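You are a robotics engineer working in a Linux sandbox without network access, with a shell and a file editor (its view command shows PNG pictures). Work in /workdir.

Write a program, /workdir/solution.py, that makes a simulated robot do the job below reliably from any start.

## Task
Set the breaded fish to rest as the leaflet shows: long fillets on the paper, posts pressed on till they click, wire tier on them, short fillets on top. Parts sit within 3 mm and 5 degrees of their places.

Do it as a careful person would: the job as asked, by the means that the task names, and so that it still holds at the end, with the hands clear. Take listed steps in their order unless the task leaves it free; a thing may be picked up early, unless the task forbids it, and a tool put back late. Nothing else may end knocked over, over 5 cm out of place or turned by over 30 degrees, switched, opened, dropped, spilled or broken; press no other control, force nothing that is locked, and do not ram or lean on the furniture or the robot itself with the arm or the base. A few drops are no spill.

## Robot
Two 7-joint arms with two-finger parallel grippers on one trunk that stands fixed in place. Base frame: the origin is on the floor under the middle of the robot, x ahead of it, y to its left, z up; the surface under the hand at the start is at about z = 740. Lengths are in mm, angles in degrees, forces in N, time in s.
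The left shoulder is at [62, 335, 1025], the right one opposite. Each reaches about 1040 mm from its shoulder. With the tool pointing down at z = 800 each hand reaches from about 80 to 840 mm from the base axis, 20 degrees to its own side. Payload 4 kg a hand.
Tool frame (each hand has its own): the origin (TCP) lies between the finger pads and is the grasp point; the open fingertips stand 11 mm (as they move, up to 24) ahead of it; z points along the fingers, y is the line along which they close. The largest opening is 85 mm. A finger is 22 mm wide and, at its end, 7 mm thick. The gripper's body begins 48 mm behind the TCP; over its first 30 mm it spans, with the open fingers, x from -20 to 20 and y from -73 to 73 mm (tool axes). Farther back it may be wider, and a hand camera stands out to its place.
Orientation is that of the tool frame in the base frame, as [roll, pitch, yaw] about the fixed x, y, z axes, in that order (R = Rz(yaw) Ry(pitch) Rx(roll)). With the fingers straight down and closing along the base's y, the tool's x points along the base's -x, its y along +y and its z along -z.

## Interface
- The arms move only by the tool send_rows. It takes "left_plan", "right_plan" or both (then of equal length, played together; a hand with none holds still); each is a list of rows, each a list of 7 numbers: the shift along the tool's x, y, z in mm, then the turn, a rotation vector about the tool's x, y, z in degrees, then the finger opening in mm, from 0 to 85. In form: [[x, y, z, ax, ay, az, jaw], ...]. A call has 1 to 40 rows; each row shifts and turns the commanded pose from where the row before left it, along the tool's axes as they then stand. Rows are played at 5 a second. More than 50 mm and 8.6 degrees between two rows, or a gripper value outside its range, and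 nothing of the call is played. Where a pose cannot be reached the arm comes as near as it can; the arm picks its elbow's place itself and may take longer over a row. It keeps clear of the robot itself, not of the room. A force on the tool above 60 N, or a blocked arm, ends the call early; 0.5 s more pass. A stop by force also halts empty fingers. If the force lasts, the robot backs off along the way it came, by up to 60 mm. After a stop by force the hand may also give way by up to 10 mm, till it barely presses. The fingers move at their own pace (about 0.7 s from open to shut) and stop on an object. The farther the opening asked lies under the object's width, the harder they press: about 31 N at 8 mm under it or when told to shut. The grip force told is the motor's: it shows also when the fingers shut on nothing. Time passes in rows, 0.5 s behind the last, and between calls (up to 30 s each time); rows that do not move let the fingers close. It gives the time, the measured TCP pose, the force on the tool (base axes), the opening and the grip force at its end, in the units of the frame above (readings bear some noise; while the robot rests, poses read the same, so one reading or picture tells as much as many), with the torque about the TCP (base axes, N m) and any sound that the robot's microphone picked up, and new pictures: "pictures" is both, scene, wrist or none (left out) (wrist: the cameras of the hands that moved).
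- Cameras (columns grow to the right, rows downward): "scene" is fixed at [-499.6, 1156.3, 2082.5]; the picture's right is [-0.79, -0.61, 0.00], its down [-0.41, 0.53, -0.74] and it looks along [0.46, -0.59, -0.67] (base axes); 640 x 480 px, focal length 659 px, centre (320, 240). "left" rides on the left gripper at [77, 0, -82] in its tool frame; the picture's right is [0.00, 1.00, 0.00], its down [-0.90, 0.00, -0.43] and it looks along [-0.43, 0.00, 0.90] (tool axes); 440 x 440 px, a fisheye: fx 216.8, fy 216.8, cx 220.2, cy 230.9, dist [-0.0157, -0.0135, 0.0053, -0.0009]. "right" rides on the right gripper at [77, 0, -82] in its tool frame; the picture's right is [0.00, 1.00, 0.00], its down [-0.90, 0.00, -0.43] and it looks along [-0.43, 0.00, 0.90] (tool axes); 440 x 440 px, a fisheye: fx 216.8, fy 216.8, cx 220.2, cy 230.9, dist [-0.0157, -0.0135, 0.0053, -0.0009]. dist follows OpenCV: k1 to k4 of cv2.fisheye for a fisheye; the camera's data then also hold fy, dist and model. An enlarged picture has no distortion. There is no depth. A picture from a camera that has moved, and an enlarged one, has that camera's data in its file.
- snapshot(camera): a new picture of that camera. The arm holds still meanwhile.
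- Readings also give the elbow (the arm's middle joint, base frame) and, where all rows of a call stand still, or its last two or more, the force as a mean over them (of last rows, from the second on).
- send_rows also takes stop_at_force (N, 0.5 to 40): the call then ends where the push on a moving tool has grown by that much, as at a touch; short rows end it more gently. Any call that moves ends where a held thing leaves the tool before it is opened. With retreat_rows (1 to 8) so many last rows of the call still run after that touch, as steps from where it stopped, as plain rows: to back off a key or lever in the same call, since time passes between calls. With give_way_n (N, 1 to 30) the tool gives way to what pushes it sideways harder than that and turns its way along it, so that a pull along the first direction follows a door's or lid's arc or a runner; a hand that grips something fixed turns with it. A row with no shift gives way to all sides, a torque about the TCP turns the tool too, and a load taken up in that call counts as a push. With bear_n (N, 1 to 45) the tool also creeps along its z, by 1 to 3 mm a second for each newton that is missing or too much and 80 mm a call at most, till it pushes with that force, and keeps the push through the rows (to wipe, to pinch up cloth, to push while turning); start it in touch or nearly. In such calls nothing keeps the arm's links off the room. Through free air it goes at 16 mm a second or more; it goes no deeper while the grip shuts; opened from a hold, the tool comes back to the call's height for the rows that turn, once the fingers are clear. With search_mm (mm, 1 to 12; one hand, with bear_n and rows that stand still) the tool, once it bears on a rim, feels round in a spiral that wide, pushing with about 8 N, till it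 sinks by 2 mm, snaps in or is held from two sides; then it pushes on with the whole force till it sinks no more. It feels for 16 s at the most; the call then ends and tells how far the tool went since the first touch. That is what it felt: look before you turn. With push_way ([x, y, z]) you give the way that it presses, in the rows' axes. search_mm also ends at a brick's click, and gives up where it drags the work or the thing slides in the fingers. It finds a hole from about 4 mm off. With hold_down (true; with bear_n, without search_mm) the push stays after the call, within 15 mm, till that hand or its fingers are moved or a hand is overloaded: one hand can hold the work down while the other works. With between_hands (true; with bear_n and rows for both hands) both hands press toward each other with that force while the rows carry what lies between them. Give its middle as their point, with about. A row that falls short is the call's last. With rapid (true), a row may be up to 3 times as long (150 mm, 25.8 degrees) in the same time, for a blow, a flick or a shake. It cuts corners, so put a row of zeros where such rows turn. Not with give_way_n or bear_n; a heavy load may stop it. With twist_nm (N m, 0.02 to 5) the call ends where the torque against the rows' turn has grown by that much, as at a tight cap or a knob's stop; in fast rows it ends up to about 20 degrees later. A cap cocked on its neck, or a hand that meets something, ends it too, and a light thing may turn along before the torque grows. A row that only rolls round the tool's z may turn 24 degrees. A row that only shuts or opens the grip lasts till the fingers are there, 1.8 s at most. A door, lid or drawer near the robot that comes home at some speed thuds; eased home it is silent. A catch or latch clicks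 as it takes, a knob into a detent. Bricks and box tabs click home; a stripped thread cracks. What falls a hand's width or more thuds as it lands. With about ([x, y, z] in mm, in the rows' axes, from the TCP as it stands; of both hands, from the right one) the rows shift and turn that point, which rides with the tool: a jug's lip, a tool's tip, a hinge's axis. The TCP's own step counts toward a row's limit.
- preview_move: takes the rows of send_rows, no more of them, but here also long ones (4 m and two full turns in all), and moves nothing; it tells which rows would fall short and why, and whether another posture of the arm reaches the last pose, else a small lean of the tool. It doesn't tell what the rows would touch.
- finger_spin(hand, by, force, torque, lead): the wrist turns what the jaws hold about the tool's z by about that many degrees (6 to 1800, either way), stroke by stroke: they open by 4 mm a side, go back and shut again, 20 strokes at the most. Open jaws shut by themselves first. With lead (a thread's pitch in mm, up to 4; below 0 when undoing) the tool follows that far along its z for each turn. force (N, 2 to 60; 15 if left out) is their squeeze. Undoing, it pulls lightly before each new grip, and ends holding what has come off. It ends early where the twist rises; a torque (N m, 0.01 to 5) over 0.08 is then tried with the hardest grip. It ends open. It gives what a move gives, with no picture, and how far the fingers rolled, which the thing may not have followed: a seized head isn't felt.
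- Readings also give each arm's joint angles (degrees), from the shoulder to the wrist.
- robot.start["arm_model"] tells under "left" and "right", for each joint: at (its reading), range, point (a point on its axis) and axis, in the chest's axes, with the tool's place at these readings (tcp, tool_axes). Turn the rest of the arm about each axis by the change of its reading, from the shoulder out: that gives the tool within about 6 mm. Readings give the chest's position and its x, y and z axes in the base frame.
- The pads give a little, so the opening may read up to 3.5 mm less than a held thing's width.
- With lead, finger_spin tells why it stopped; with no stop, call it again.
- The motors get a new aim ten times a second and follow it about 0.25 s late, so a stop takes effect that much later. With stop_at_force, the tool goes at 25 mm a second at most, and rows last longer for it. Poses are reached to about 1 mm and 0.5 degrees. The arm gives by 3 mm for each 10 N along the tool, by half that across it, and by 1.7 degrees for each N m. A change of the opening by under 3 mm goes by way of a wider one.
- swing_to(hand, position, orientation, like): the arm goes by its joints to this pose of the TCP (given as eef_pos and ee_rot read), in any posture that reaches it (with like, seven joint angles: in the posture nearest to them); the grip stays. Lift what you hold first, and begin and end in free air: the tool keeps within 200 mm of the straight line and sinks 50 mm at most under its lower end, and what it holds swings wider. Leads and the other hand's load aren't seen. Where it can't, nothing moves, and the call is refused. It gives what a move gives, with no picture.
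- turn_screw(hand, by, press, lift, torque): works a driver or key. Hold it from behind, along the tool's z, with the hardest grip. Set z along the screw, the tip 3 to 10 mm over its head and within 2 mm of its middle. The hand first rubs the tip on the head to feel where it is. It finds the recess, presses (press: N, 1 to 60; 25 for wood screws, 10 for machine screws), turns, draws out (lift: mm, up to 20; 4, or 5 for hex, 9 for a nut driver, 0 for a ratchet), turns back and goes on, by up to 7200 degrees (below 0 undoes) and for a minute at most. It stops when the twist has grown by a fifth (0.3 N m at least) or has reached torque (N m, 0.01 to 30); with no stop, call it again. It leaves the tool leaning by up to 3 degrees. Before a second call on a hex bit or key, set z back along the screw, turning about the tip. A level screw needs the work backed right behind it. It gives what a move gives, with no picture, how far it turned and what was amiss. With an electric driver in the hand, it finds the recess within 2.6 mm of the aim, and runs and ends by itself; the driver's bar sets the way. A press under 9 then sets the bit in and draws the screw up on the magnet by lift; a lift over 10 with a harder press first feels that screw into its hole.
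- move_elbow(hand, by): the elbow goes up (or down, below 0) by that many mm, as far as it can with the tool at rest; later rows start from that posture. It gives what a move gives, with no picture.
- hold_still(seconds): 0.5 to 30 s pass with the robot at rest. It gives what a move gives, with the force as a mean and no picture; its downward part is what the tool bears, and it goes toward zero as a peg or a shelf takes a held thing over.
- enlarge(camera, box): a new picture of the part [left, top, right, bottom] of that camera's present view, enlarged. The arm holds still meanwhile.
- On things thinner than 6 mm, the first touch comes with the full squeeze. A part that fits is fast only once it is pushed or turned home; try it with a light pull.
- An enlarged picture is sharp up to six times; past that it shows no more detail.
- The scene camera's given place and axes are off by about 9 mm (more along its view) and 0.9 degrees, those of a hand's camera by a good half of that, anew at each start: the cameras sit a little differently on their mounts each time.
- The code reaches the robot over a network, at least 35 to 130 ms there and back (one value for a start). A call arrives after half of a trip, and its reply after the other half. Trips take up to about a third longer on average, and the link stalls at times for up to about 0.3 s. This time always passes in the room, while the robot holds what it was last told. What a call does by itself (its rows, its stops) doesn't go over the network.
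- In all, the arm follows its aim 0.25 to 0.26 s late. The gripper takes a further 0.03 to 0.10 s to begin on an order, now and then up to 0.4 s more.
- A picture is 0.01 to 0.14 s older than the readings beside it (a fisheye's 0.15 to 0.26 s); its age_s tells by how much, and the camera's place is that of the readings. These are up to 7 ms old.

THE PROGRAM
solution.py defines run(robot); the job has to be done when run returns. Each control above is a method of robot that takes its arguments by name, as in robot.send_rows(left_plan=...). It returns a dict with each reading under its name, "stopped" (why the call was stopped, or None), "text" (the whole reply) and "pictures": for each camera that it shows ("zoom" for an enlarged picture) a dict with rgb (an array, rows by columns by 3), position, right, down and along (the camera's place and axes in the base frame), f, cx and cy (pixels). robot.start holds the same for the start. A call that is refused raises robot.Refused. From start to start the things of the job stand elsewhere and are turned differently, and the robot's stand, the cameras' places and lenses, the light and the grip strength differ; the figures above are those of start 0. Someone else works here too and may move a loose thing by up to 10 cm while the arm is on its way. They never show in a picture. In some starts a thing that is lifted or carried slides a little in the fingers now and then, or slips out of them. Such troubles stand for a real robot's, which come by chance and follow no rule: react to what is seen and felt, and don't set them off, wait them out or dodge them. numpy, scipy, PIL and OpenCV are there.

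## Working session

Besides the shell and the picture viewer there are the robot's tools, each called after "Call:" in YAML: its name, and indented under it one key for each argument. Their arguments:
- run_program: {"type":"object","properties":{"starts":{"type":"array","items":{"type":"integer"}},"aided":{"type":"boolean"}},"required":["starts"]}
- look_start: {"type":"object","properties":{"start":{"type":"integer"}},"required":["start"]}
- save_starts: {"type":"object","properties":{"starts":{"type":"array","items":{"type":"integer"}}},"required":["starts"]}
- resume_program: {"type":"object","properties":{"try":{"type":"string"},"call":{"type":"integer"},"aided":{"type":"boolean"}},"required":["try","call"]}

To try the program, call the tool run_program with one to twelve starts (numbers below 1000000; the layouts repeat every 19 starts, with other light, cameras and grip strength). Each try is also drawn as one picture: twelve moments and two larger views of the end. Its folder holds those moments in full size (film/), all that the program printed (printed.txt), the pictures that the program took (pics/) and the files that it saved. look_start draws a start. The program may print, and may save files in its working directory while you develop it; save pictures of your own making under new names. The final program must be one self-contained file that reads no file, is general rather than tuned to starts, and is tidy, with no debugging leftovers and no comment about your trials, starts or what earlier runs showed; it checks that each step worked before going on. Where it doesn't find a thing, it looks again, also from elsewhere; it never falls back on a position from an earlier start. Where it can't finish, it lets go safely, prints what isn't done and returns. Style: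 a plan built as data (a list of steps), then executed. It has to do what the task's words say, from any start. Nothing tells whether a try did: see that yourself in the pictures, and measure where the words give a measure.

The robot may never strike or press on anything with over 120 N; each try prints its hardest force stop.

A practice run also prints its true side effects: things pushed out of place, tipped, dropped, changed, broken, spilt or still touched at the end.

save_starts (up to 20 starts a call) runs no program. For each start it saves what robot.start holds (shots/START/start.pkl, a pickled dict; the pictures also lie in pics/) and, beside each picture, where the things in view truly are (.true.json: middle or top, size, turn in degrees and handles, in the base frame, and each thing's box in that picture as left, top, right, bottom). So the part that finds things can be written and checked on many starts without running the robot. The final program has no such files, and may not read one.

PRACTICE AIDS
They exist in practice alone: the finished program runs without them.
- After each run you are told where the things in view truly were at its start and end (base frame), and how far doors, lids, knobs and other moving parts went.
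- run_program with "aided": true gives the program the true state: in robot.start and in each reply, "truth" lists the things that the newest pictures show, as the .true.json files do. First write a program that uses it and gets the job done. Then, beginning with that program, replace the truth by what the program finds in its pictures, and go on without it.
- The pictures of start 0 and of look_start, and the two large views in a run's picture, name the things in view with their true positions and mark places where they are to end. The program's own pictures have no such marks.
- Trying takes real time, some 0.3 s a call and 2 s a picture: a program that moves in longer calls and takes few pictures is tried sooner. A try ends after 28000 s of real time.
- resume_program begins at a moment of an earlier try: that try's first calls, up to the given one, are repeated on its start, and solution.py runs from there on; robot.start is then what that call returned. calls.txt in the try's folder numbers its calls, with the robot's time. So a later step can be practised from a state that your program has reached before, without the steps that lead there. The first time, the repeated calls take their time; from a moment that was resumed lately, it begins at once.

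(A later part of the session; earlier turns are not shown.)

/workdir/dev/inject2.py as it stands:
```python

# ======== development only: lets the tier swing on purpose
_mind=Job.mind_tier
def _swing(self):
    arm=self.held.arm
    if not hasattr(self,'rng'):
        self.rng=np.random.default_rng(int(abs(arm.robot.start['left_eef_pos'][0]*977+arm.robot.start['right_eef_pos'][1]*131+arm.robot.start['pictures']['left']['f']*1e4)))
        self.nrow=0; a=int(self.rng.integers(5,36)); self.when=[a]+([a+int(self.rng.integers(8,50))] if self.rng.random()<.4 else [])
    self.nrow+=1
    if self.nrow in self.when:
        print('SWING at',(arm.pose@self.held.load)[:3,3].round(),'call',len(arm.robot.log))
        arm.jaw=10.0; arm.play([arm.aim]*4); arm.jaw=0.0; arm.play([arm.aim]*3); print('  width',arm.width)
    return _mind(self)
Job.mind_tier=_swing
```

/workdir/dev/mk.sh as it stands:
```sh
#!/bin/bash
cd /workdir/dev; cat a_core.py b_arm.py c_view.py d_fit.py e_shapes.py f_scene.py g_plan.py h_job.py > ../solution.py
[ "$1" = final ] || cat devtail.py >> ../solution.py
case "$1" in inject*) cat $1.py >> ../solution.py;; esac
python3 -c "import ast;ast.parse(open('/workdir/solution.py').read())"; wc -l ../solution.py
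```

```bash
cd /workdir/dev; cat f_scene.py g_plan.py; cat devtail.py
```

```text
# ---------------------------------------------------------------- what stands on the table

WHOLE_TABLE = (190.0, -680.0), (920.0, 820.0)
ROOM = np.array([-380.0, 1150.0])  # the hands stay between these distances to the left of the tray's middle
TABLE_EDGE = 215.0                 # and the table begins this far before it
LYING = turn(y=82.0) @ shift(z=-27.5)


def nearest(views, pose, most=3):
    """The views that show a place best."""
    views = [view for view in views if view.sees(apply(pose, block(12, 12, 10))).mean() > 0.7] or list(views)
    views.sort(key=lambda view: apart(view.camera, pose))
    return [view for view in views[:most] if apart(view.camera, pose) < apart(views[0].camera, pose) + 170.0]


def stray(kind, a, b):
    """How far any point of a thing lies from itself at two poses."""
    return np.linalg.norm(apply(a, kind.cloud) - apply(b, kind.cloud), axis=1).max()


def around(pose, distance):
    return pose[:2, 3] - distance, pose[:2, 3] + distance


class Relief:
    """How high the things stand, mm by mm, each taken as wider than it is by a spare margin."""

    LOW, SIZE = np.array([100.0, -800.0]), np.array([1000, 1800])

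    def __init__(self, things, room, spare):
        right, left = np.clip(room - self.LOW[1], 1, self.SIZE[1] - 1).astype(int)
        self.heights = np.full(self.SIZE[::-1], np.inf, np.float32)
        self.heights[right:left] = TABLE
        slabs = [apply(thing.pose, skin(box + np.outer([-spare, spare], [1, 1, 0]), np.inf))
                 for thing in things for box in thing.kind.boxes]
        for slab in sorted(slabs, key=lambda corners: corners[:, 2].max()):
            ring = cv2.convexHull(np.rint(16 * (slab[:, :2] - self.LOW)).astype(np.int32))
            cv2.fillConvexPoly(self.heights, ring, float(slab[:, 2].max()), shift=4)

    def hits(self, points):
        """How many of the points lie in or under something."""
        columns, rows = np.clip(np.rint(points[:, :2] - self.LOW).astype(int), 0, self.SIZE - 1).T
        return np.count_nonzero(points[:, 2] < self.heights[rows, columns])

    def admits(self, tool, jaw):
        """Whether the hand can come straight down to this pose."""
        cloud = hand_cloud(round(jaw))
        points = apply(tool, cloud)
        return not self.hits(points) and points[cloud[:, 2] < -40.0, 2].min() > TABLE + 14.0


class Scene:
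    """The things that have been found, and the ways to find them."""

    def __init__(self, things=()):
        self.things = list(things)
        self.doubted = []  # things that a near look did not bear out
        self.snags = []    # poses of the tool that the fingers could not get down to

    def all(self, *kinds):
        return [thing for thing in self.things if thing.kind in kinds]

    def one(self, kind, place=None):
        return next((thing for thing in self.all(kind) if place in (None, thing.place)), None)

    @property
    def missing(self):
        counts = {TRAY: 1, LONG: 4, POST: 4, TIER: 1, SHORT: 4}
        return [kind for kind, count in counts.items() if len(self.all(kind)) < count]

    @property
    def screens(self):
        return self.all(TRAY, PAN)

    @property
    def levels(self):
        """About how high fillets may lie."""
        return [TABLE + 10.0] + [TABLE + TIER_SEAT] * bool(self.one(TIER, 0))

    @property
    def ceiling(self):
        """The height above which a hand or its load passes over everything but the leaflet."""
        return max([TABLE + 80.0] + [t.cloud[:, 2].max() for t in self.things if t.kind is not LEAFLET]) + 22.0

    def spot(self, kind, number):
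        """The pose of a place in the frame of the pan."""
        if kind is POST:
            return shift(*STUDS[number], SEAT)
        if kind is TIER:
            return shift(z=TIER_SEAT)
        if kind is LONG:
            return shift(SLOTS[number], 0.0, PAPER)
        play = inverse(self.one(PAN).pose) @ (self.one(TIER, 0) or self.one(PAN)).pose
        return shift(SLOTS[number] + play[0, 3] / 2, play[1, 3] / 2, TIER_SEAT + WIRES)

    def support(self, x, y):
        """The height at which a fillet rests there."""
        tier, pan, tray = self.one(TIER, 0), self.one(PAN), self.one(TRAY)
        floors = ((tier, 150, 93, TIER_SEAT + WIRES), (pan, 160, 104, PAPER), (tray, 157, 170, LINER))
        return TABLE + next((z for thing, a, b, z in floors if thing and thing.covers([x, y, 0.0], a, b)), 0.0)

    def relief(self, without=None, spare=1.0):
        room = ROOM + (self.one(TRAY).pose[1, 3] if self.one(TRAY) else -205.0)
        return Relief([thing for thing in self.things if thing is not without], room, spare)

    # -- finding

    def rough_poses(self, kind, views, area):
        """Where outlines from above suggest the pan, the tray, the tier or the leaflet."""
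        if kind is LEAFLET:
            strip, behind = Part(block(210, 25, 0.0), COLD), (self.one(PAN).pose[0, 3] + 60.0, area[0][1])
            places = scan([strip], views, TABLE + np.array([0, 15, 30]), range(-130, -49, 3), behind, area[1], 25)
            return [flat(x, y, TABLE, yaw) @ shift(y=-20.0) for x, y, yaw in places]
        feet = [TABLE + BOARD] + [TABLE + TIER_SEAT] * bool(self.one(POST, len(STUDS) - 1)) if kind is TIER else [TABLE]
        height, yaws, poses = kind.parts[0].points[:, 2].mean(), range(-224, -44, 2), []
        for foot in feet:
            places = scan(kind.parts, views, [foot + height], yaws, *area, 4)
            for view in views if kind is PAN else ():  # till the cameras are calibrated, their views may not agree
                places += scan(kind.parts, [view], foot + height + np.array([-12, 0, 12]), yaws, *area, 1)
            poses += [flat(x, y, foot, yaw) for x, y, yaw in places]
        return poses

    def find_large(self, kind, views, area=WHOLE_TABLE):
        """Look for the pan, the tray, the tier or the leaflet, and note where it is."""
        fits = [self.weigh(Thing(kind, pose), nearest(views, pose, 4)) for pose in self.rough_poses(kind, views, area)]
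        pose, quality = max(fits, key=lambda found: found[1])
        if quality < kind.sure:
            return None
        if not self.one(kind):
            self.things.append(Thing(kind, pose))
        thing = self.one(kind)
        thing.pose = pose if pose[:, 0] @ thing.pose[:, 0] > 0.0 else pose @ turn(z=180.0)
        return thing

    def weigh(self, thing, views):
        """Like refit, for a large thing at a rough place, and for cameras that may not yet agree."""
        kind = thing.kind
        pose, quality = self.refit(thing, views, 14.0)
        if kind is TIER:
            return pose, min(fit([handle], pose, views, (2,), 1.0)[1] for handle in kind.parts)
        screens = self.all(TRAY) if kind is LEAFLET else [thing] * (kind is PAN)
        whole = [replace(part, hazy=0.1) for part in kind.parts]
        starts = [fit(whole, pose, [view], (0, 1, 2, 5), 20.0, screens)[0] for view in views]
        fits = [fit(whole, start, [view], (0, 1, 2, 5), 7.0, screens)[1] for start, view in zip(starts, views)]
        alone = np.mean(sorted(fits)[-2:])
        return pose, (max(quality, alone) + alone) / 2

    def refit(self, thing, views, reach=7.0):
        """The pose near the known one that fits these views best, and its quality."""
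        kind, pose, free = thing.kind, thing.pose, LEVEL
        parts, screens = kind.parts, [other for other in self.screens if other.kind is not kind]
        if kind is PAN:
            screens = [thing]
        elif kind is TIER:
            free = (0, 1, 2, 4, 5) if len(views) > 1 and thing.place is None else LEVEL
        elif thing.propped and len(views) > 1:
            pose, quality = fit(parts, pose, views, ANY_WAY, reach, screens)
            roll = np.degrees(np.arctan2(pose[2, 0], pose[2, 2]))  # an outline tells too little of it
            return pose @ shift(z=10.0) @ turn(y=roll) @ shift(z=-10.0), quality
        elif thing.fallen:
            parts, free, screens = parts + [PIN], (0, 1, 2, 3, 4) if len(views) > 1 else (0, 1, 2), self.all(TRAY)
        elif kind is POST:
            free = (0, 1)
            if len(views) > 1:
                pose = fit(parts, pose, views, (0, 1, 2), reach, screens)[0]
                x, y, z = pose[:3, 3]
                pose = raised(pose, min(self.support(x, y) - z, TABLE + BOARD - z, key=abs))
        return fit(parts, pose, views, free, reach, screens)

    def either_way(self, fillet, views, reach=7.0):
        """Like refit, but the fillet may also lie the other way round."""
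        turned = Thing(fillet.kind, fillet.pose @ turn(z=180.0))
        return max((self.refit(each, views, reach) for each in (fillet, turned)), key=lambda found: found[1])

    def fillets_in(self, views, area, most):
        """What looks like a fillet in the area, with its quality."""
        found = []
        for kind, level in itertools.product(FILLETS, self.levels):
            for x, y, yaw in scan(kind.parts, views, [level + 8.0], range(0, 360, 8), *area, most, 2.5):
                pose = flat(x, y, self.support(x, y), yaw)
                if abs(pose[2, 3] - level) < 25.0:
                    pose, quality = self.either_way(Thing(kind, pose), nearest(views, pose))
                    found.append((Thing(kind, pose), quality + 0.04 * (kind is LONG)))
        return found

    def propped_in(self, views, kind):
        """What looks like a fillet that rests on a rim or on another fillet, with its quality."""
        found = []
        for level in self.levels:
            for x, y, yaw in scan(kind.parts, views, [level + 25.0], range(0, 360, 8), *WHOLE_TABLE, 12, 2.5):
                fillet = Thing(kind, flat(x, y, level + 14.0, yaw) @ turn(x=1.0))
                near = nearest(views, fillet.pose, 4)
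                for reach in (14.0, 7.0):
                    fillet.pose, quality = self.either_way(fillet, near, reach)
                found.append((fillet, quality - 0.08 - 0.2 * (len(near) < 2)))
        return found

    def posts_in(self, views, area):
        """What looks like a standing or a fallen post in the area, with its quality."""
        def known(points):
            rims = [(PAN, (167, 111), (122, 90)), (TRAY, (166, 178), (141, 154))]
            hidden = [t.covers(points, *out) & ~t.covers(points, *inner) for k, out, inner in rims for t in self.all(k)]
            return np.any(hidden + [self.on_leaflet(points)], 0)

        feet = [place[:2] for place in scan(POST.parts, views, [TABLE + 4.0], [0.0], *area, 8)]
        spots = [spot for spot in dark_spots(views, *area, known)[:14] if np.hypot(*(feet - spot).T).min() > 6.0]
        found = []
        for x, y in [foot for foot in feet if not known([*foot, TABLE])] + spots:
            near = nearest(views, shift(x, y, TABLE + 20.0), 4)
            pose, quality = self.refit(Thing(POST, shift(x, y, self.support(x, y) + 3.0)), near, 9.0)
            if quality < POST.sure:
                guesses = [flat(x, y, self.support(x, y) + 13.0, yaw) @ LYING for yaw in range(0, 360, 30)]
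                fits = sorted((self.refit(Thing(POST, guess), near, 12.0) for guess in guesses), key=lambda f: -f[1])
                fits = [self.refit(Thing(POST, guess), near) for guess, _ in fits[:3]]
                pose, quality = max([(pose, quality)] + [(p, q - 0.08) for p, q in fits], key=lambda each: each[1])
            found.append((Thing(POST, pose), quality - 0.1 * (len(near) < 2)))
        return found

    def on_leaflet(self, points):
        leaflet = self.one(LEAFLET)
        if not leaflet:
            return np.zeros(np.shape(points)[:-1], bool)
        return Thing(LEAFLET, leaflet.pose @ shift(y=200.0)).covers(points, 235, 208)

    def admit(self, found, strict):
        """Note those of the things found that are new, the surest first."""
        def doubted(thing):
            return any(map(thing.overlaps, self.doubted))

        def rank(thing, quality):
            on_wires = thing.pose[2, 3] > TABLE + TIER_SEAT  # it may be what shows through from below
            return 0.2 * doubted(thing) + 0.15 * on_wires - quality

        for thing, quality in sorted(found, key=lambda each: rank(*each)):
            new = not any(map(thing.overlaps, self.all(POST, *FILLETS)))
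            wanted = len(self.all(thing.kind)) < 4 and not self.on_leaflet(thing.pose[:3, 3])
            sure = quality > thing.kind.sure + 0.06 and not doubted(thing)
            if new and wanted and (sure if strict else quality > thing.kind.sure - 0.04):
                self.things.append(thing)

    def take_stock(self, views, strict):
        """Find anew everything that is not on the stand."""
        self.things = [thing for thing in self.things if thing.place is not None or thing.kind in (PAN, TRAY, LEAFLET)]
        for kind in (TRAY, LEAFLET) if self.one(TIER, 0) else (TRAY, LEAFLET, TIER):
            self.find_large(kind, views)
        self.admit(self.fillets_in(views, WHOLE_TABLE, 16), strict)
        for kind in self.missing:
            if kind is POST:
                self.admit(self.posts_in(views, WHOLE_TABLE), strict)
            elif kind in FILLETS and not strict:
                self.admit(self.propped_in(views, kind), strict)

    def confirm(self, thing, views):
        """Bring a thing's pose up to date where it is plainly seen near its known place."""
        pose, quality = (self.either_way if thing.kind in FILLETS else self.refit)(thing, views)
        if quality > thing.kind.sure + 0.05:
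            thing.pose = pose
        return quality > thing.kind.sure + 0.05

    def follow(self, thing, views):
        """Look for a thing at and round its known place. False if it is gone."""
        kind, area = thing.kind, around(thing.pose, 190.0)
        if kind is not PAN and self.confirm(thing, views):  # the rim of the pan could pass for the edge of its paper
            return True
        if kind in (PAN, TIER):
            return bool(self.find_large(kind, views, around(thing.pose, 330.0)))
        others = [other for other in self.all(LONG, SHORT, POST) if other is not thing]
        found = self.fillets_in(views, area, 10) if kind in FILLETS else self.posts_in(views, area)
        fits = [(new.pose, quality) for new, quality in found if new.kind is kind and not any(map(new.overlaps, others))]
        pose, quality = self.refit(thing, views)
        pose, quality = max(fits + [(pose, quality + 0.07)], key=lambda each: each[1])
        if quality > kind.sure:
            thing.pose = pose
        return quality > kind.sure

    def move_stand(self, change):
        """Note that the pan has moved, and with it all that has been set on it."""
        for thing in self.things:
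            if thing.kind is PAN or thing.place is not None:
                thing.pose = change @ thing.pose


# ---------------------------------------------------------------- choosing how to grip

@dataclass
class Move:
    """One way to take a thing to a spot on the pan."""
    arm: Arm
    grip: np.ndarray  # the tool's pose in the thing's frame
    jaw: float        # the opening with which the fingers come down
    spot: np.ndarray  # where it goes, in the frame of the pan
    cost: float
    final: bool = True


LET_GO = {LONG: 46.0, SHORT: 46.0, POST: 40.0, TIER: 34.0}
TURNS = [turn(z=yaw) for yaw in range(0, 360, 15)]


@cache
def fillet_grips(kind):
    """The grips across a fillet: cost, the tool's pose and the opening, the best first."""
    options = []
    for yaw, lean, along, jaw in itertools.product((90, -90), (0, 14, -14, 26, -26), (0, 1, -1, 2, -2), (58, 52, 47)):
        tool, tip = pointing(yaw, lean), fingertip(kind.width)
        height = 2.3 - apply(tool, block(11, 0, tip))[:, 2].min()
        middle = along * kind.boxes[-1, 1, 1] / 6.0 - 2.0
        grip = shift(0.0, middle - (tip - 7.0) * tool[1, 2], height) @ tool
        options.append((abs(lean) / 6 + 1.2 * along ** 2 + (58 - jaw) / 5, grip, float(jaw)))
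    return sorted(options, key=lambda option: option[0])


class Planner:
    """Works out how one thing can be moved among the others as they stand."""

    def __init__(self, scene, arms, thing):
        self.scene, self.arms, self.thing = scene, arms, thing
        self.pan, self.ceiling = scene.one(PAN).pose, scene.ceiling
        self.tight, self.wide = scene.relief(thing, 0.8), scene.relief(thing, 4.0)

    def hover(self, pose, grip):
        """The tool's pose when the thing has been lifted over everything."""
        return raised(pose @ grip, max(self.ceiling - pose[2, 3], 55.0))

    def usable(self, arm, pose, grip, jaw, relief=None):
        """Whether the hand can come straight down to this grip on the thing at this pose."""
        tool = pose @ grip
        return (all(apart(tool, other.park) > 280.0 for other in self.arms if other is not arm)
                and all(sum(mismatch(tool, snag)) > 6.0 for snag in self.scene.snags)
                and (relief or self.tight).admits(tool, jaw) and arm.room(tool, self.hover(pose, grip)) > 0.0)

    def crowding(self, pose):
        return self.wide.hits(apply(raised(pose, 1.0), self.thing.kind.cloud))

    def best(self, place):
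        """The next move of the thing toward a place, or None."""
        goal = self.scene.spot(self.thing.kind, place)
        return {POST: self.post_move, TIER: self.tier_move}.get(self.thing.kind, self.fillet_route)(goal)

    def fillet_move(self, pose, spot):
        target, let_go = self.pan @ spot, LET_GO[self.thing.kind]
        if self.crowding(target):
            return None
        for cost, grip, jaw in fillet_grips(self.thing.kind):
            if self.tight.admits(pose @ grip, jaw) and self.tight.admits(target @ grip, let_go):
                arms = [arm for arm in self.arms
                        if self.usable(arm, pose, grip, jaw) and self.usable(arm, target, grip, let_go)]
                if arms:
                    return Move(arms[0], grip, jaw, spot, cost + (not self.wide.admits(pose @ grip, jaw)))
        return None

    def fillet_route(self, goal):
        """Straight to the goal, or else to a free place from which the fillet can be passed on."""
        move, step = self.fillet_move(self.thing.pose, goal), (self.pan @ goal - self.thing.pose)[:3, 3]
        if not move and 2.0 < np.linalg.norm(step) < 45.0:
            move = self.slide(shift(*step[:2]) @ self.thing.pose)
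        for number, yaw in itertools.product((3, 2, 1, 0), (0.0, 180.0)):
            stop = self.scene.spot(self.thing.kind, number) @ turn(z=yaw)
            if not move and self.fillet_move(self.pan @ stop, goal):
                move = self.fillet_move(self.thing.pose, stop)
                move = move and replace(move, cost=move.cost + 20.0, final=False)
        return move

    def aside(self):
        """A move to a free place in the tray, or None."""
        tray = inverse(self.pan) @ self.scene.one(TRAY).pose
        for x, y, yaw in itertools.product((-80, -15, 50, 100), (80, 0, -80), (0, 180)):
            spot = tray @ flat(x, y, LINER, yaw)
            move = self.fillet_move(self.thing.pose, spot)
            if move and self.wide.admits(self.pan @ spot @ move.grip, 60.0):
                return replace(move, final=False)
        return None

    def drag(self):
        """How to slide a hemmed-in fillet to where the fingers fit round it, or None."""
        pose, grips = self.thing.pose, [grip for _, grip, _ in fillet_grips(self.thing.kind)[:2]]
        tray, now = self.scene.one(TRAY).pose, self.crowding(pose)
        foremost = min(tray[0, 3] - TABLE_EDGE + 30.0, pose[0, 3] - 2.5)
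        for distance in (25.0, 45.0, 70.0, 100.0, 140.0, 190.0, 240.0):
            options = []
            for rotation in TURNS:
                step = distance * (tray @ rotation)[:3, 1]
                end = shift(*step) @ pose
                if end[0, 3] > foremost and any(self.wide.admits(end @ grip, 60.0) for grip in grips):
                    way = [self.crowding(shift(*(share * step)) @ pose) for share in np.arange(1, 9) / 8]
                    if max(way) <= 1.2 * now:
                        options.append((sum(way), end))
            move = self.slide(*(end for _, end in sorted(options, key=lambda option: option[0])))
            if move:
                return move
        return None

    def slide(self, *ends):
        """How a fingertip on its back can slide the fillet to one of these poses, or None."""
        pose = self.thing.pose
        for lean, end, arm, yaw in itertools.product((0, 20, -20), ends, self.arms, (90, -90, 0, 180)):
            grip = shift(0.0, -4.0, 20.0) @ pointing(yaw, lean) @ shift(z=-fingertip(0.0))
            if self.usable(arm, pose, grip, 0.0) and self.usable(arm, end, grip, 0.0):
                return Move(arm, grip, 0.0, inverse(self.pan) @ end, 40.0 + apart(pose, end), False)
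        return None

    def post_move(self, stud):
        """A post may be turned about its own axis; a fallen one is gripped askew and so stood up."""
        pose = self.thing.pose
        floor = self.scene.support(*pose[:2, 3]) + 0.8
        if self.thing.fallen:
            skyward = np.degrees(np.arctan2(pose[2, 1], pose[2, 0]))
            turns, leans = (turn(z=skyward), turn(z=skyward + 180.0)), (35.0, 45.0, -25.0, 55.0, -35.0, 65.0)
            ways = itertools.product((30.0, 22.0, 40.0), (13.0, 18.0, 22.0), (36.0, 28.0), [self.tight])
        else:
            turns, leans = TURNS, (0.0, 12.0, 22.0, -12.0, 32.0)
            ways = (37.0, 11.0, 48.0, self.wide), (37.0, 11.0, 34.0, self.tight), (45.0, 11.0, 30.0, self.tight)
        for lean, (height, back, jaw, relief), arm in itertools.product(leans, ways, self.arms):
            tool = pointing(0.0, lean)
            hold = shift(*(height * UP - back * tool[:3, 2])) @ tool
            grips = [rotation @ hold for rotation in turns]
            grips = [grip for grip in grips if self.usable(arm, pose, grip, jaw, relief)
                     and apply(pose @ grip, block(11, 0, fingertip(POST.width)))[:, 2].min() > floor]
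            ends = [stud @ rotation @ hold for rotation in TURNS * bool(grips)
                    if self.usable(arm, self.pan @ stud @ rotation, hold, LET_GO[POST], self.wide)]
            if ends:
                first = np.array([arm.posture(pose @ grip) for grip in grips])[:, None]
                last = np.array([arm.posture(self.pan @ end) for end in ends])[None]
                effort = (np.abs(first[..., 1] - arm.joints[6]) + np.abs(last[..., 1] - first[..., 1])) / 20.0
                effort -= np.minimum(first[..., 0], 15.0) + np.minimum(last[..., 0], 15.0)
                grip, end = np.unravel_index(effort.argmin(), effort.shape)
                cost = abs(lean) / 6 + apart(pose, self.pan @ stud) / 100 - tilt_of(pose)
                return Move(arm, grips[grip], jaw, ends[end] @ inverse(grips[grip]), cost)
        return None

    def tier_move(self, seat):
        """The tier is held by either handle and may go on either way round."""
        pose, options = self.thing.pose, []
        for arm, x, yaw, lean, way in itertools.product(self.arms, (-140, 140), (90, -90), (0, 15, -15, 28, -28), (0, 180)):
            tool, spot = pointing(yaw, lean), seat @ turn(z=way)
            grip = shift(x, 0.0, 36.0) @ tool
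            if all(self.usable(arm, at, grip, 40.0, self.wide) for at in (pose, self.pan @ spot)):
                start, end = (raised(self.hover(at, grip), 25.0) for at in (pose, self.pan @ spot))
                swing = abs(arm.sweep(start, end, arm.posture(start)[1]))
                room = arm.room(*arm.way(start, end, inverse(grip)))
                far_side = max(-arm.outward * (end[1, 3] - self.pan[1, 3]), 0.0)
                options.append(Move(arm, grip, 40.0, spot, swing / 20 + abs(lean) / 3 - min(room, 10.0) + far_side / 10))
        return min(options, key=lambda move: move.cost, default=None)




# ======== development only
import pickle as _pickle, time as _time, traceback as _tb
class Recorder:
    def __init__(self, robot):
        self._r=robot; self.start=robot.start; self.Refused=robot.Refused; self.log=[('start',{},self._pack(robot.start),'')]; self.tag=''; self.notes=[]
    def _pack(self,r):
        r=dict(r)
        r['pictures']={c:{**p,'rgb':cv2.imencode('.png',np.ascontiguousarray(p['rgb']))[1].tobytes()} for c,p in (r.get('pictures') or {}).items()}
        return r
    def __getattr__(self,n):
        f=getattr(self._r,n)
        def g(**k):
            r=f(**k); self.log.append((n,k,self._pack(r),self.tag)); return r
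        return g
    def save(self): _pickle.dump(self.log,open('log.pkl','wb')); _pickle.dump(self.notes,open('notes.pkl','wb'))
_run=run
def run(robot):
    robot=Recorder(robot)
    def simple(x):
        if isinstance(x,Thing): return ('Thing',x.kind.name,x.pose.copy(),x.place)
        if isinstance(x,Move): return ('Move',x.arm.side,x.grip,x.jaw,x.spot,x.cost,x.final)
        if isinstance(x,Kind): return x.name
        if isinstance(x,Arm): return x.side
        if isinstance(x,View): return ('View',x.call)
        if isinstance(x,(list,tuple)): return [simple(y) for y in x]
        return x
    v0=View.__init__
    def v1(self,*a): v0(self,*a); self.call=len(robot.log)-1
    View.__init__=v1
    jobs=[]
    def spy(cls,name,state=False):
        f=getattr(cls,name)
        def g(self,*a,**k):
            if cls is Job and not jobs: jobs.append(self)
            before=simple(a); c0=len(robot.log)-1; out='raised'; t0=_time.process_time()
            if state: robot.tag=name
            try:
                r=f(self,*a,**k); out=simple(r); return r
            except Exception as e:
                out='raised '+repr(e); raise
            finally:
                j=jobs[0] if jobs else None
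                robot.notes.append(dict(name=name,calls=(c0,len(robot.log)-1),args=before,out=out,cpu=_time.process_time()-t0,
                    things=simple(j.scene.things) if j else None,held=j and j.held and (j.held.arm.side,j.held.thing.kind.name,j.held.load.copy()),mounts=j and {a.side:a.eye.copy() for a in j.arms}))
        setattr(cls,name,g); return f,g
    for st in PLAN:
        n=st.action.__name__
        if n!='g' and getattr(Job,n).__name__!='g': spy(Job,n,True)
        if n!='g': st.action=getattr(Job,n)
    for n in ('choose','take','see_load','let_go','check_stand','views_round','watch','drag','recover','approach','push_home','side_views'):
        if hasattr(Job,n): spy(Job,n)
    for n in ('find_large','admit','take_stock'): spy(Scene,n)
    f0=fit; fits=[]
    def f1(parts,pose,views,*a,**k):
        r=f0(parts,pose,views,*a,**k); fits.append((len(robot.log)-1,[v.call for v in views],r[0],r[1])); return r
    globals()['fit']=f1; robot.notes.append(dict(name='fits',calls=(0,0),args=[],out=fits,cpu=0,things=None,held=None,mounts=None))
    c0=calibrate
    def c1(arm,views,pan):
        r=c0(arm,views,pan); robot.notes.append(dict(name='calibrate',calls=(len(robot.log)-1,)*2,args=[arm.side,len(views)],out=r,cpu=0,things=None,held=None,mounts=None)); return r
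    globals()['calibrate']=c1
    try: _run(robot)
    except Exception: _tb.print_exc(file=__import__('sys').stdout)
    finally: robot.save(); print('calls',len(robot.log),'pics',sum(len(x[2]['pictures']) for x in robot.log),'t',robot.log[-1][2]['time'],'cpu',round(_time.process_time()))
```

```bash
cd /workdir/dev; sed -i 's/self.rng.integers(5,36)/self.rng.integers(3,19)/; s/self.rng.integers(8,50)/self.rng.integers(4,25)/' inject2.py; ./mk.sh inject2; cat t_sw2.py; cat show.py; cat an.py
```

```text
1806 ../solution.py
from an import *
g=load(sys.argv[1]); lo,hi=map(int,sys.argv[2:4])
for i in range(lo,hi):
    n,k,r,tag=g.L[i]
    s='left' if 'left_plan' in k else 'right' if 'right_plan' in k else None
    T=[t for t in r.get('truth') or [] if 'tier' in t['name']]
    if s: print(i,s[0],len(k[s+'_plan']),'S' if 'stop_at_force' in k else ' ',np.round(r[s+'_eef_pos']).astype(int),np.round(r[s+'_ee_rot']).astype(int),'F',np.round(r[s+'_ft_force']).astype(int),'T%.2f'%np.hypot(*r[s+'_wrist_torque'][:2]),'w',r[s+'_grip_width'],T and (T[0]['centre'],T[0]['tilt']),(r['stopped'] or '')[30:60])
from an import *
def truth_at(g,c,kind,pose):
    for i in range(c,max(c-3,-1),-1):
        T=[t for t in g.L[i][2].get('truth') or [] if WORD[kind] in t['name']]
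        if T:
            mid=apply(pose,[0,0,{POST:36,TIER:21.5}.get(kind,10.5)]); t=min(T,key=lambda t:np.linalg.norm(mid-t['centre']))
            d=(mid-t['centre']); d=d if kind is POST else turn(z=-yaw_of(pose))[:3,:3]@d
            return f"err {d.round(1)} "+('' if kind is POST else f"{wrap(yaw_of(pose)-t['yaw']):.1f}")+(f" tilt {t['tilt']}/{tilt_of(pose):.0f}" if t['tilt'] or tilt_of(pose)>1 else '')
    return 'no truth'
def show(g,lo=0,hi=1e9,only=None):
    for n in sorted(g.notes,key=lambda n:n['calls'][1]):
        c=n['calls'][1]; nm=n['name']
        if not lo<=c<=hi or nm in('admit','find_large','approach','fits') or only and nm not in only: continue
        s=''
        if nm=='choose' and not isinstance(n['out'],str):
            m,t=n['out']; s=f"{t[1]} at {t[2][:3,3].round()} {m[1]} jaw {m[3]} lean {tilt_of(m[2]@turn(y=180)):.0f} cost {m[5]:.1f} {'' if m[6] else 'NOT FINAL'}"
        elif nm=='watch':
            a=n['args'][0]; k=KINDS[a[1]]; c2=[t for t in n['things'] if t[1]==a[1]]
            if isinstance(n['out'],str): s=n['out']
            else:
                t=min(c2,key=lambda t:apart(t[2],a[2])); s=f"{a[1]} moved {(inverse(a[2])@t[2])[:3,3].round(1)} {wrap(yaw_of(t[2])-yaw_of(a[2])):.1f} "+truth_at(g,c,k,t[2])
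        elif nm=='see_load' and n['held']:
            side,k,load=n['held']; tool=[v for v in g.views if v.call<=c and v.arm.side==side][-1].tool; s=f"{k} load {load[:3,3].round(1)} "+truth_at(g,c,KINDS[k],tool@load)
        elif nm in('check_pan','check_stand','calibrate_camera'):
            s=truth_at(g,c,PAN,scene_of(n).one(PAN).pose)+f" calls {n['calls']}"
        elif nm=='take_stock': s=str([(t[1][:2],*t[2][:2,3].round().astype(int).tolist()) for t in n['things']])
        else: s=f"{[a for a in n['args'] if isinstance(a,(str,int))]} -> {n['out'] if isinstance(n['out'],(str,bool,np.bool_,float)) else ''}"
        if nm in('watch','see_load','check_pan','check_stand'): s+=' q '+' '.join([f'{f[3]:.2f}' for m in g.notes if m['name']=='fits' for f in m['out'] if f[0]==c][:3])
        print(c,f"t{g.L[c][2].get('time',0):.0f}" if 'time' in g.L[c][2] else '',nm,s)
def calls(g,lo,hi):
    for i in range(lo,hi+1):
        n,k,r,tag=g.L[i]
        if n=='snapshot': print(i,'snapshot',k['camera']); continue
        for s in ('left','right'):
            if s+'_plan' in k or k.get('hand')==s:
                extra=[l[:230] for l in r['text'].split('\n') if not re.match(r'(left|right)[_ ]|time|chest|truth',l)]
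                print(i,n[:4],s[0],len(k.get(s+'_plan',[])),{a:b for a,b in k.items() if 'plan' not in a and a!='push_way'},r[s+'_eef_pos'],r[s+'_ee_rot'],'F',r[s+'_ft_force'],'w',r[s+'_grip_width'],*extra)
if __name__=='__main__':
    g=load(sys.argv[1]); a=[int(x) for x in sys.argv[3:]]
    (calls if sys.argv[2:3]==['calls'] else show)(g,*a)
import sys,time,re; sys.path.insert(0,'/workdir/dev')
from off import *
from truth import things
S=build('a_core','b_arm','c_view','d_fit','e_shapes','f_scene','g_plan','h_job'); globals().update({k:v for k,v in S.__dict__.items() if not k.startswith('_') and k!='run'})
np.set_printoptions(suppress=True,precision=2,linewidth=160)
KINDS={k.name:k for k in (LONG,SHORT,PAN,TRAY,POST,TIER,LEAFLET)}
WORD={LONG:'long',SHORT:'short',PAN:'pan',TRAY:'tray',POST:'post',TIER:'tier',LEAFLET:'leaflet'}
def load(pat):
    f=sorted(glob.glob(f'/workdir/runs/{pat}/log.pkl'))[-1]; g=Log(S,f.split('/')[-2]); g.notes=pickle.load(open(f.replace('log.pkl','notes.pkl'),'rb'))
    m=[n['mounts'] for n in g.notes if n['mounts']][-1]
    for s,a in g.arms.items(): a.eye=m[s]
    g.by={v.call:v for v in g.views}; return g
def loads(pat):
    for f in sorted(glob.glob(f'/workdir/runs/{pat}/log.pkl')): yield load(f.split('/')[-2])
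def scene_of(note):
    sc=Scene(); sc.things=[Thing(KINDS[k],p,pl) for _,k,p,pl in note['things']]; return sc
def draw(v,things,scale=2,gain=1.0,col=(255,0,255)):
    im=cv2.resize(np.clip(v.rgb*gain,0,255).astype('u1'),None,fx=scale,fy=scale,interpolation=cv2.INTER_CUBIC)
    for t in things:
        for p in t.kind.parts:
            P=apply(t.pose,p.silhouette(apply(inverse(t.pose),v.camera[:3,3]),72)); P=P[v.sees(P)]
            for q in v.project(P): cv2.circle(im,tuple(np.rint((q+.5)*scale-.5).astype(int).tolist()),1,col,-1)
    cv2.putText(im,str(v.call),(5,25),0,.8,(255,255,0),2); return im
```

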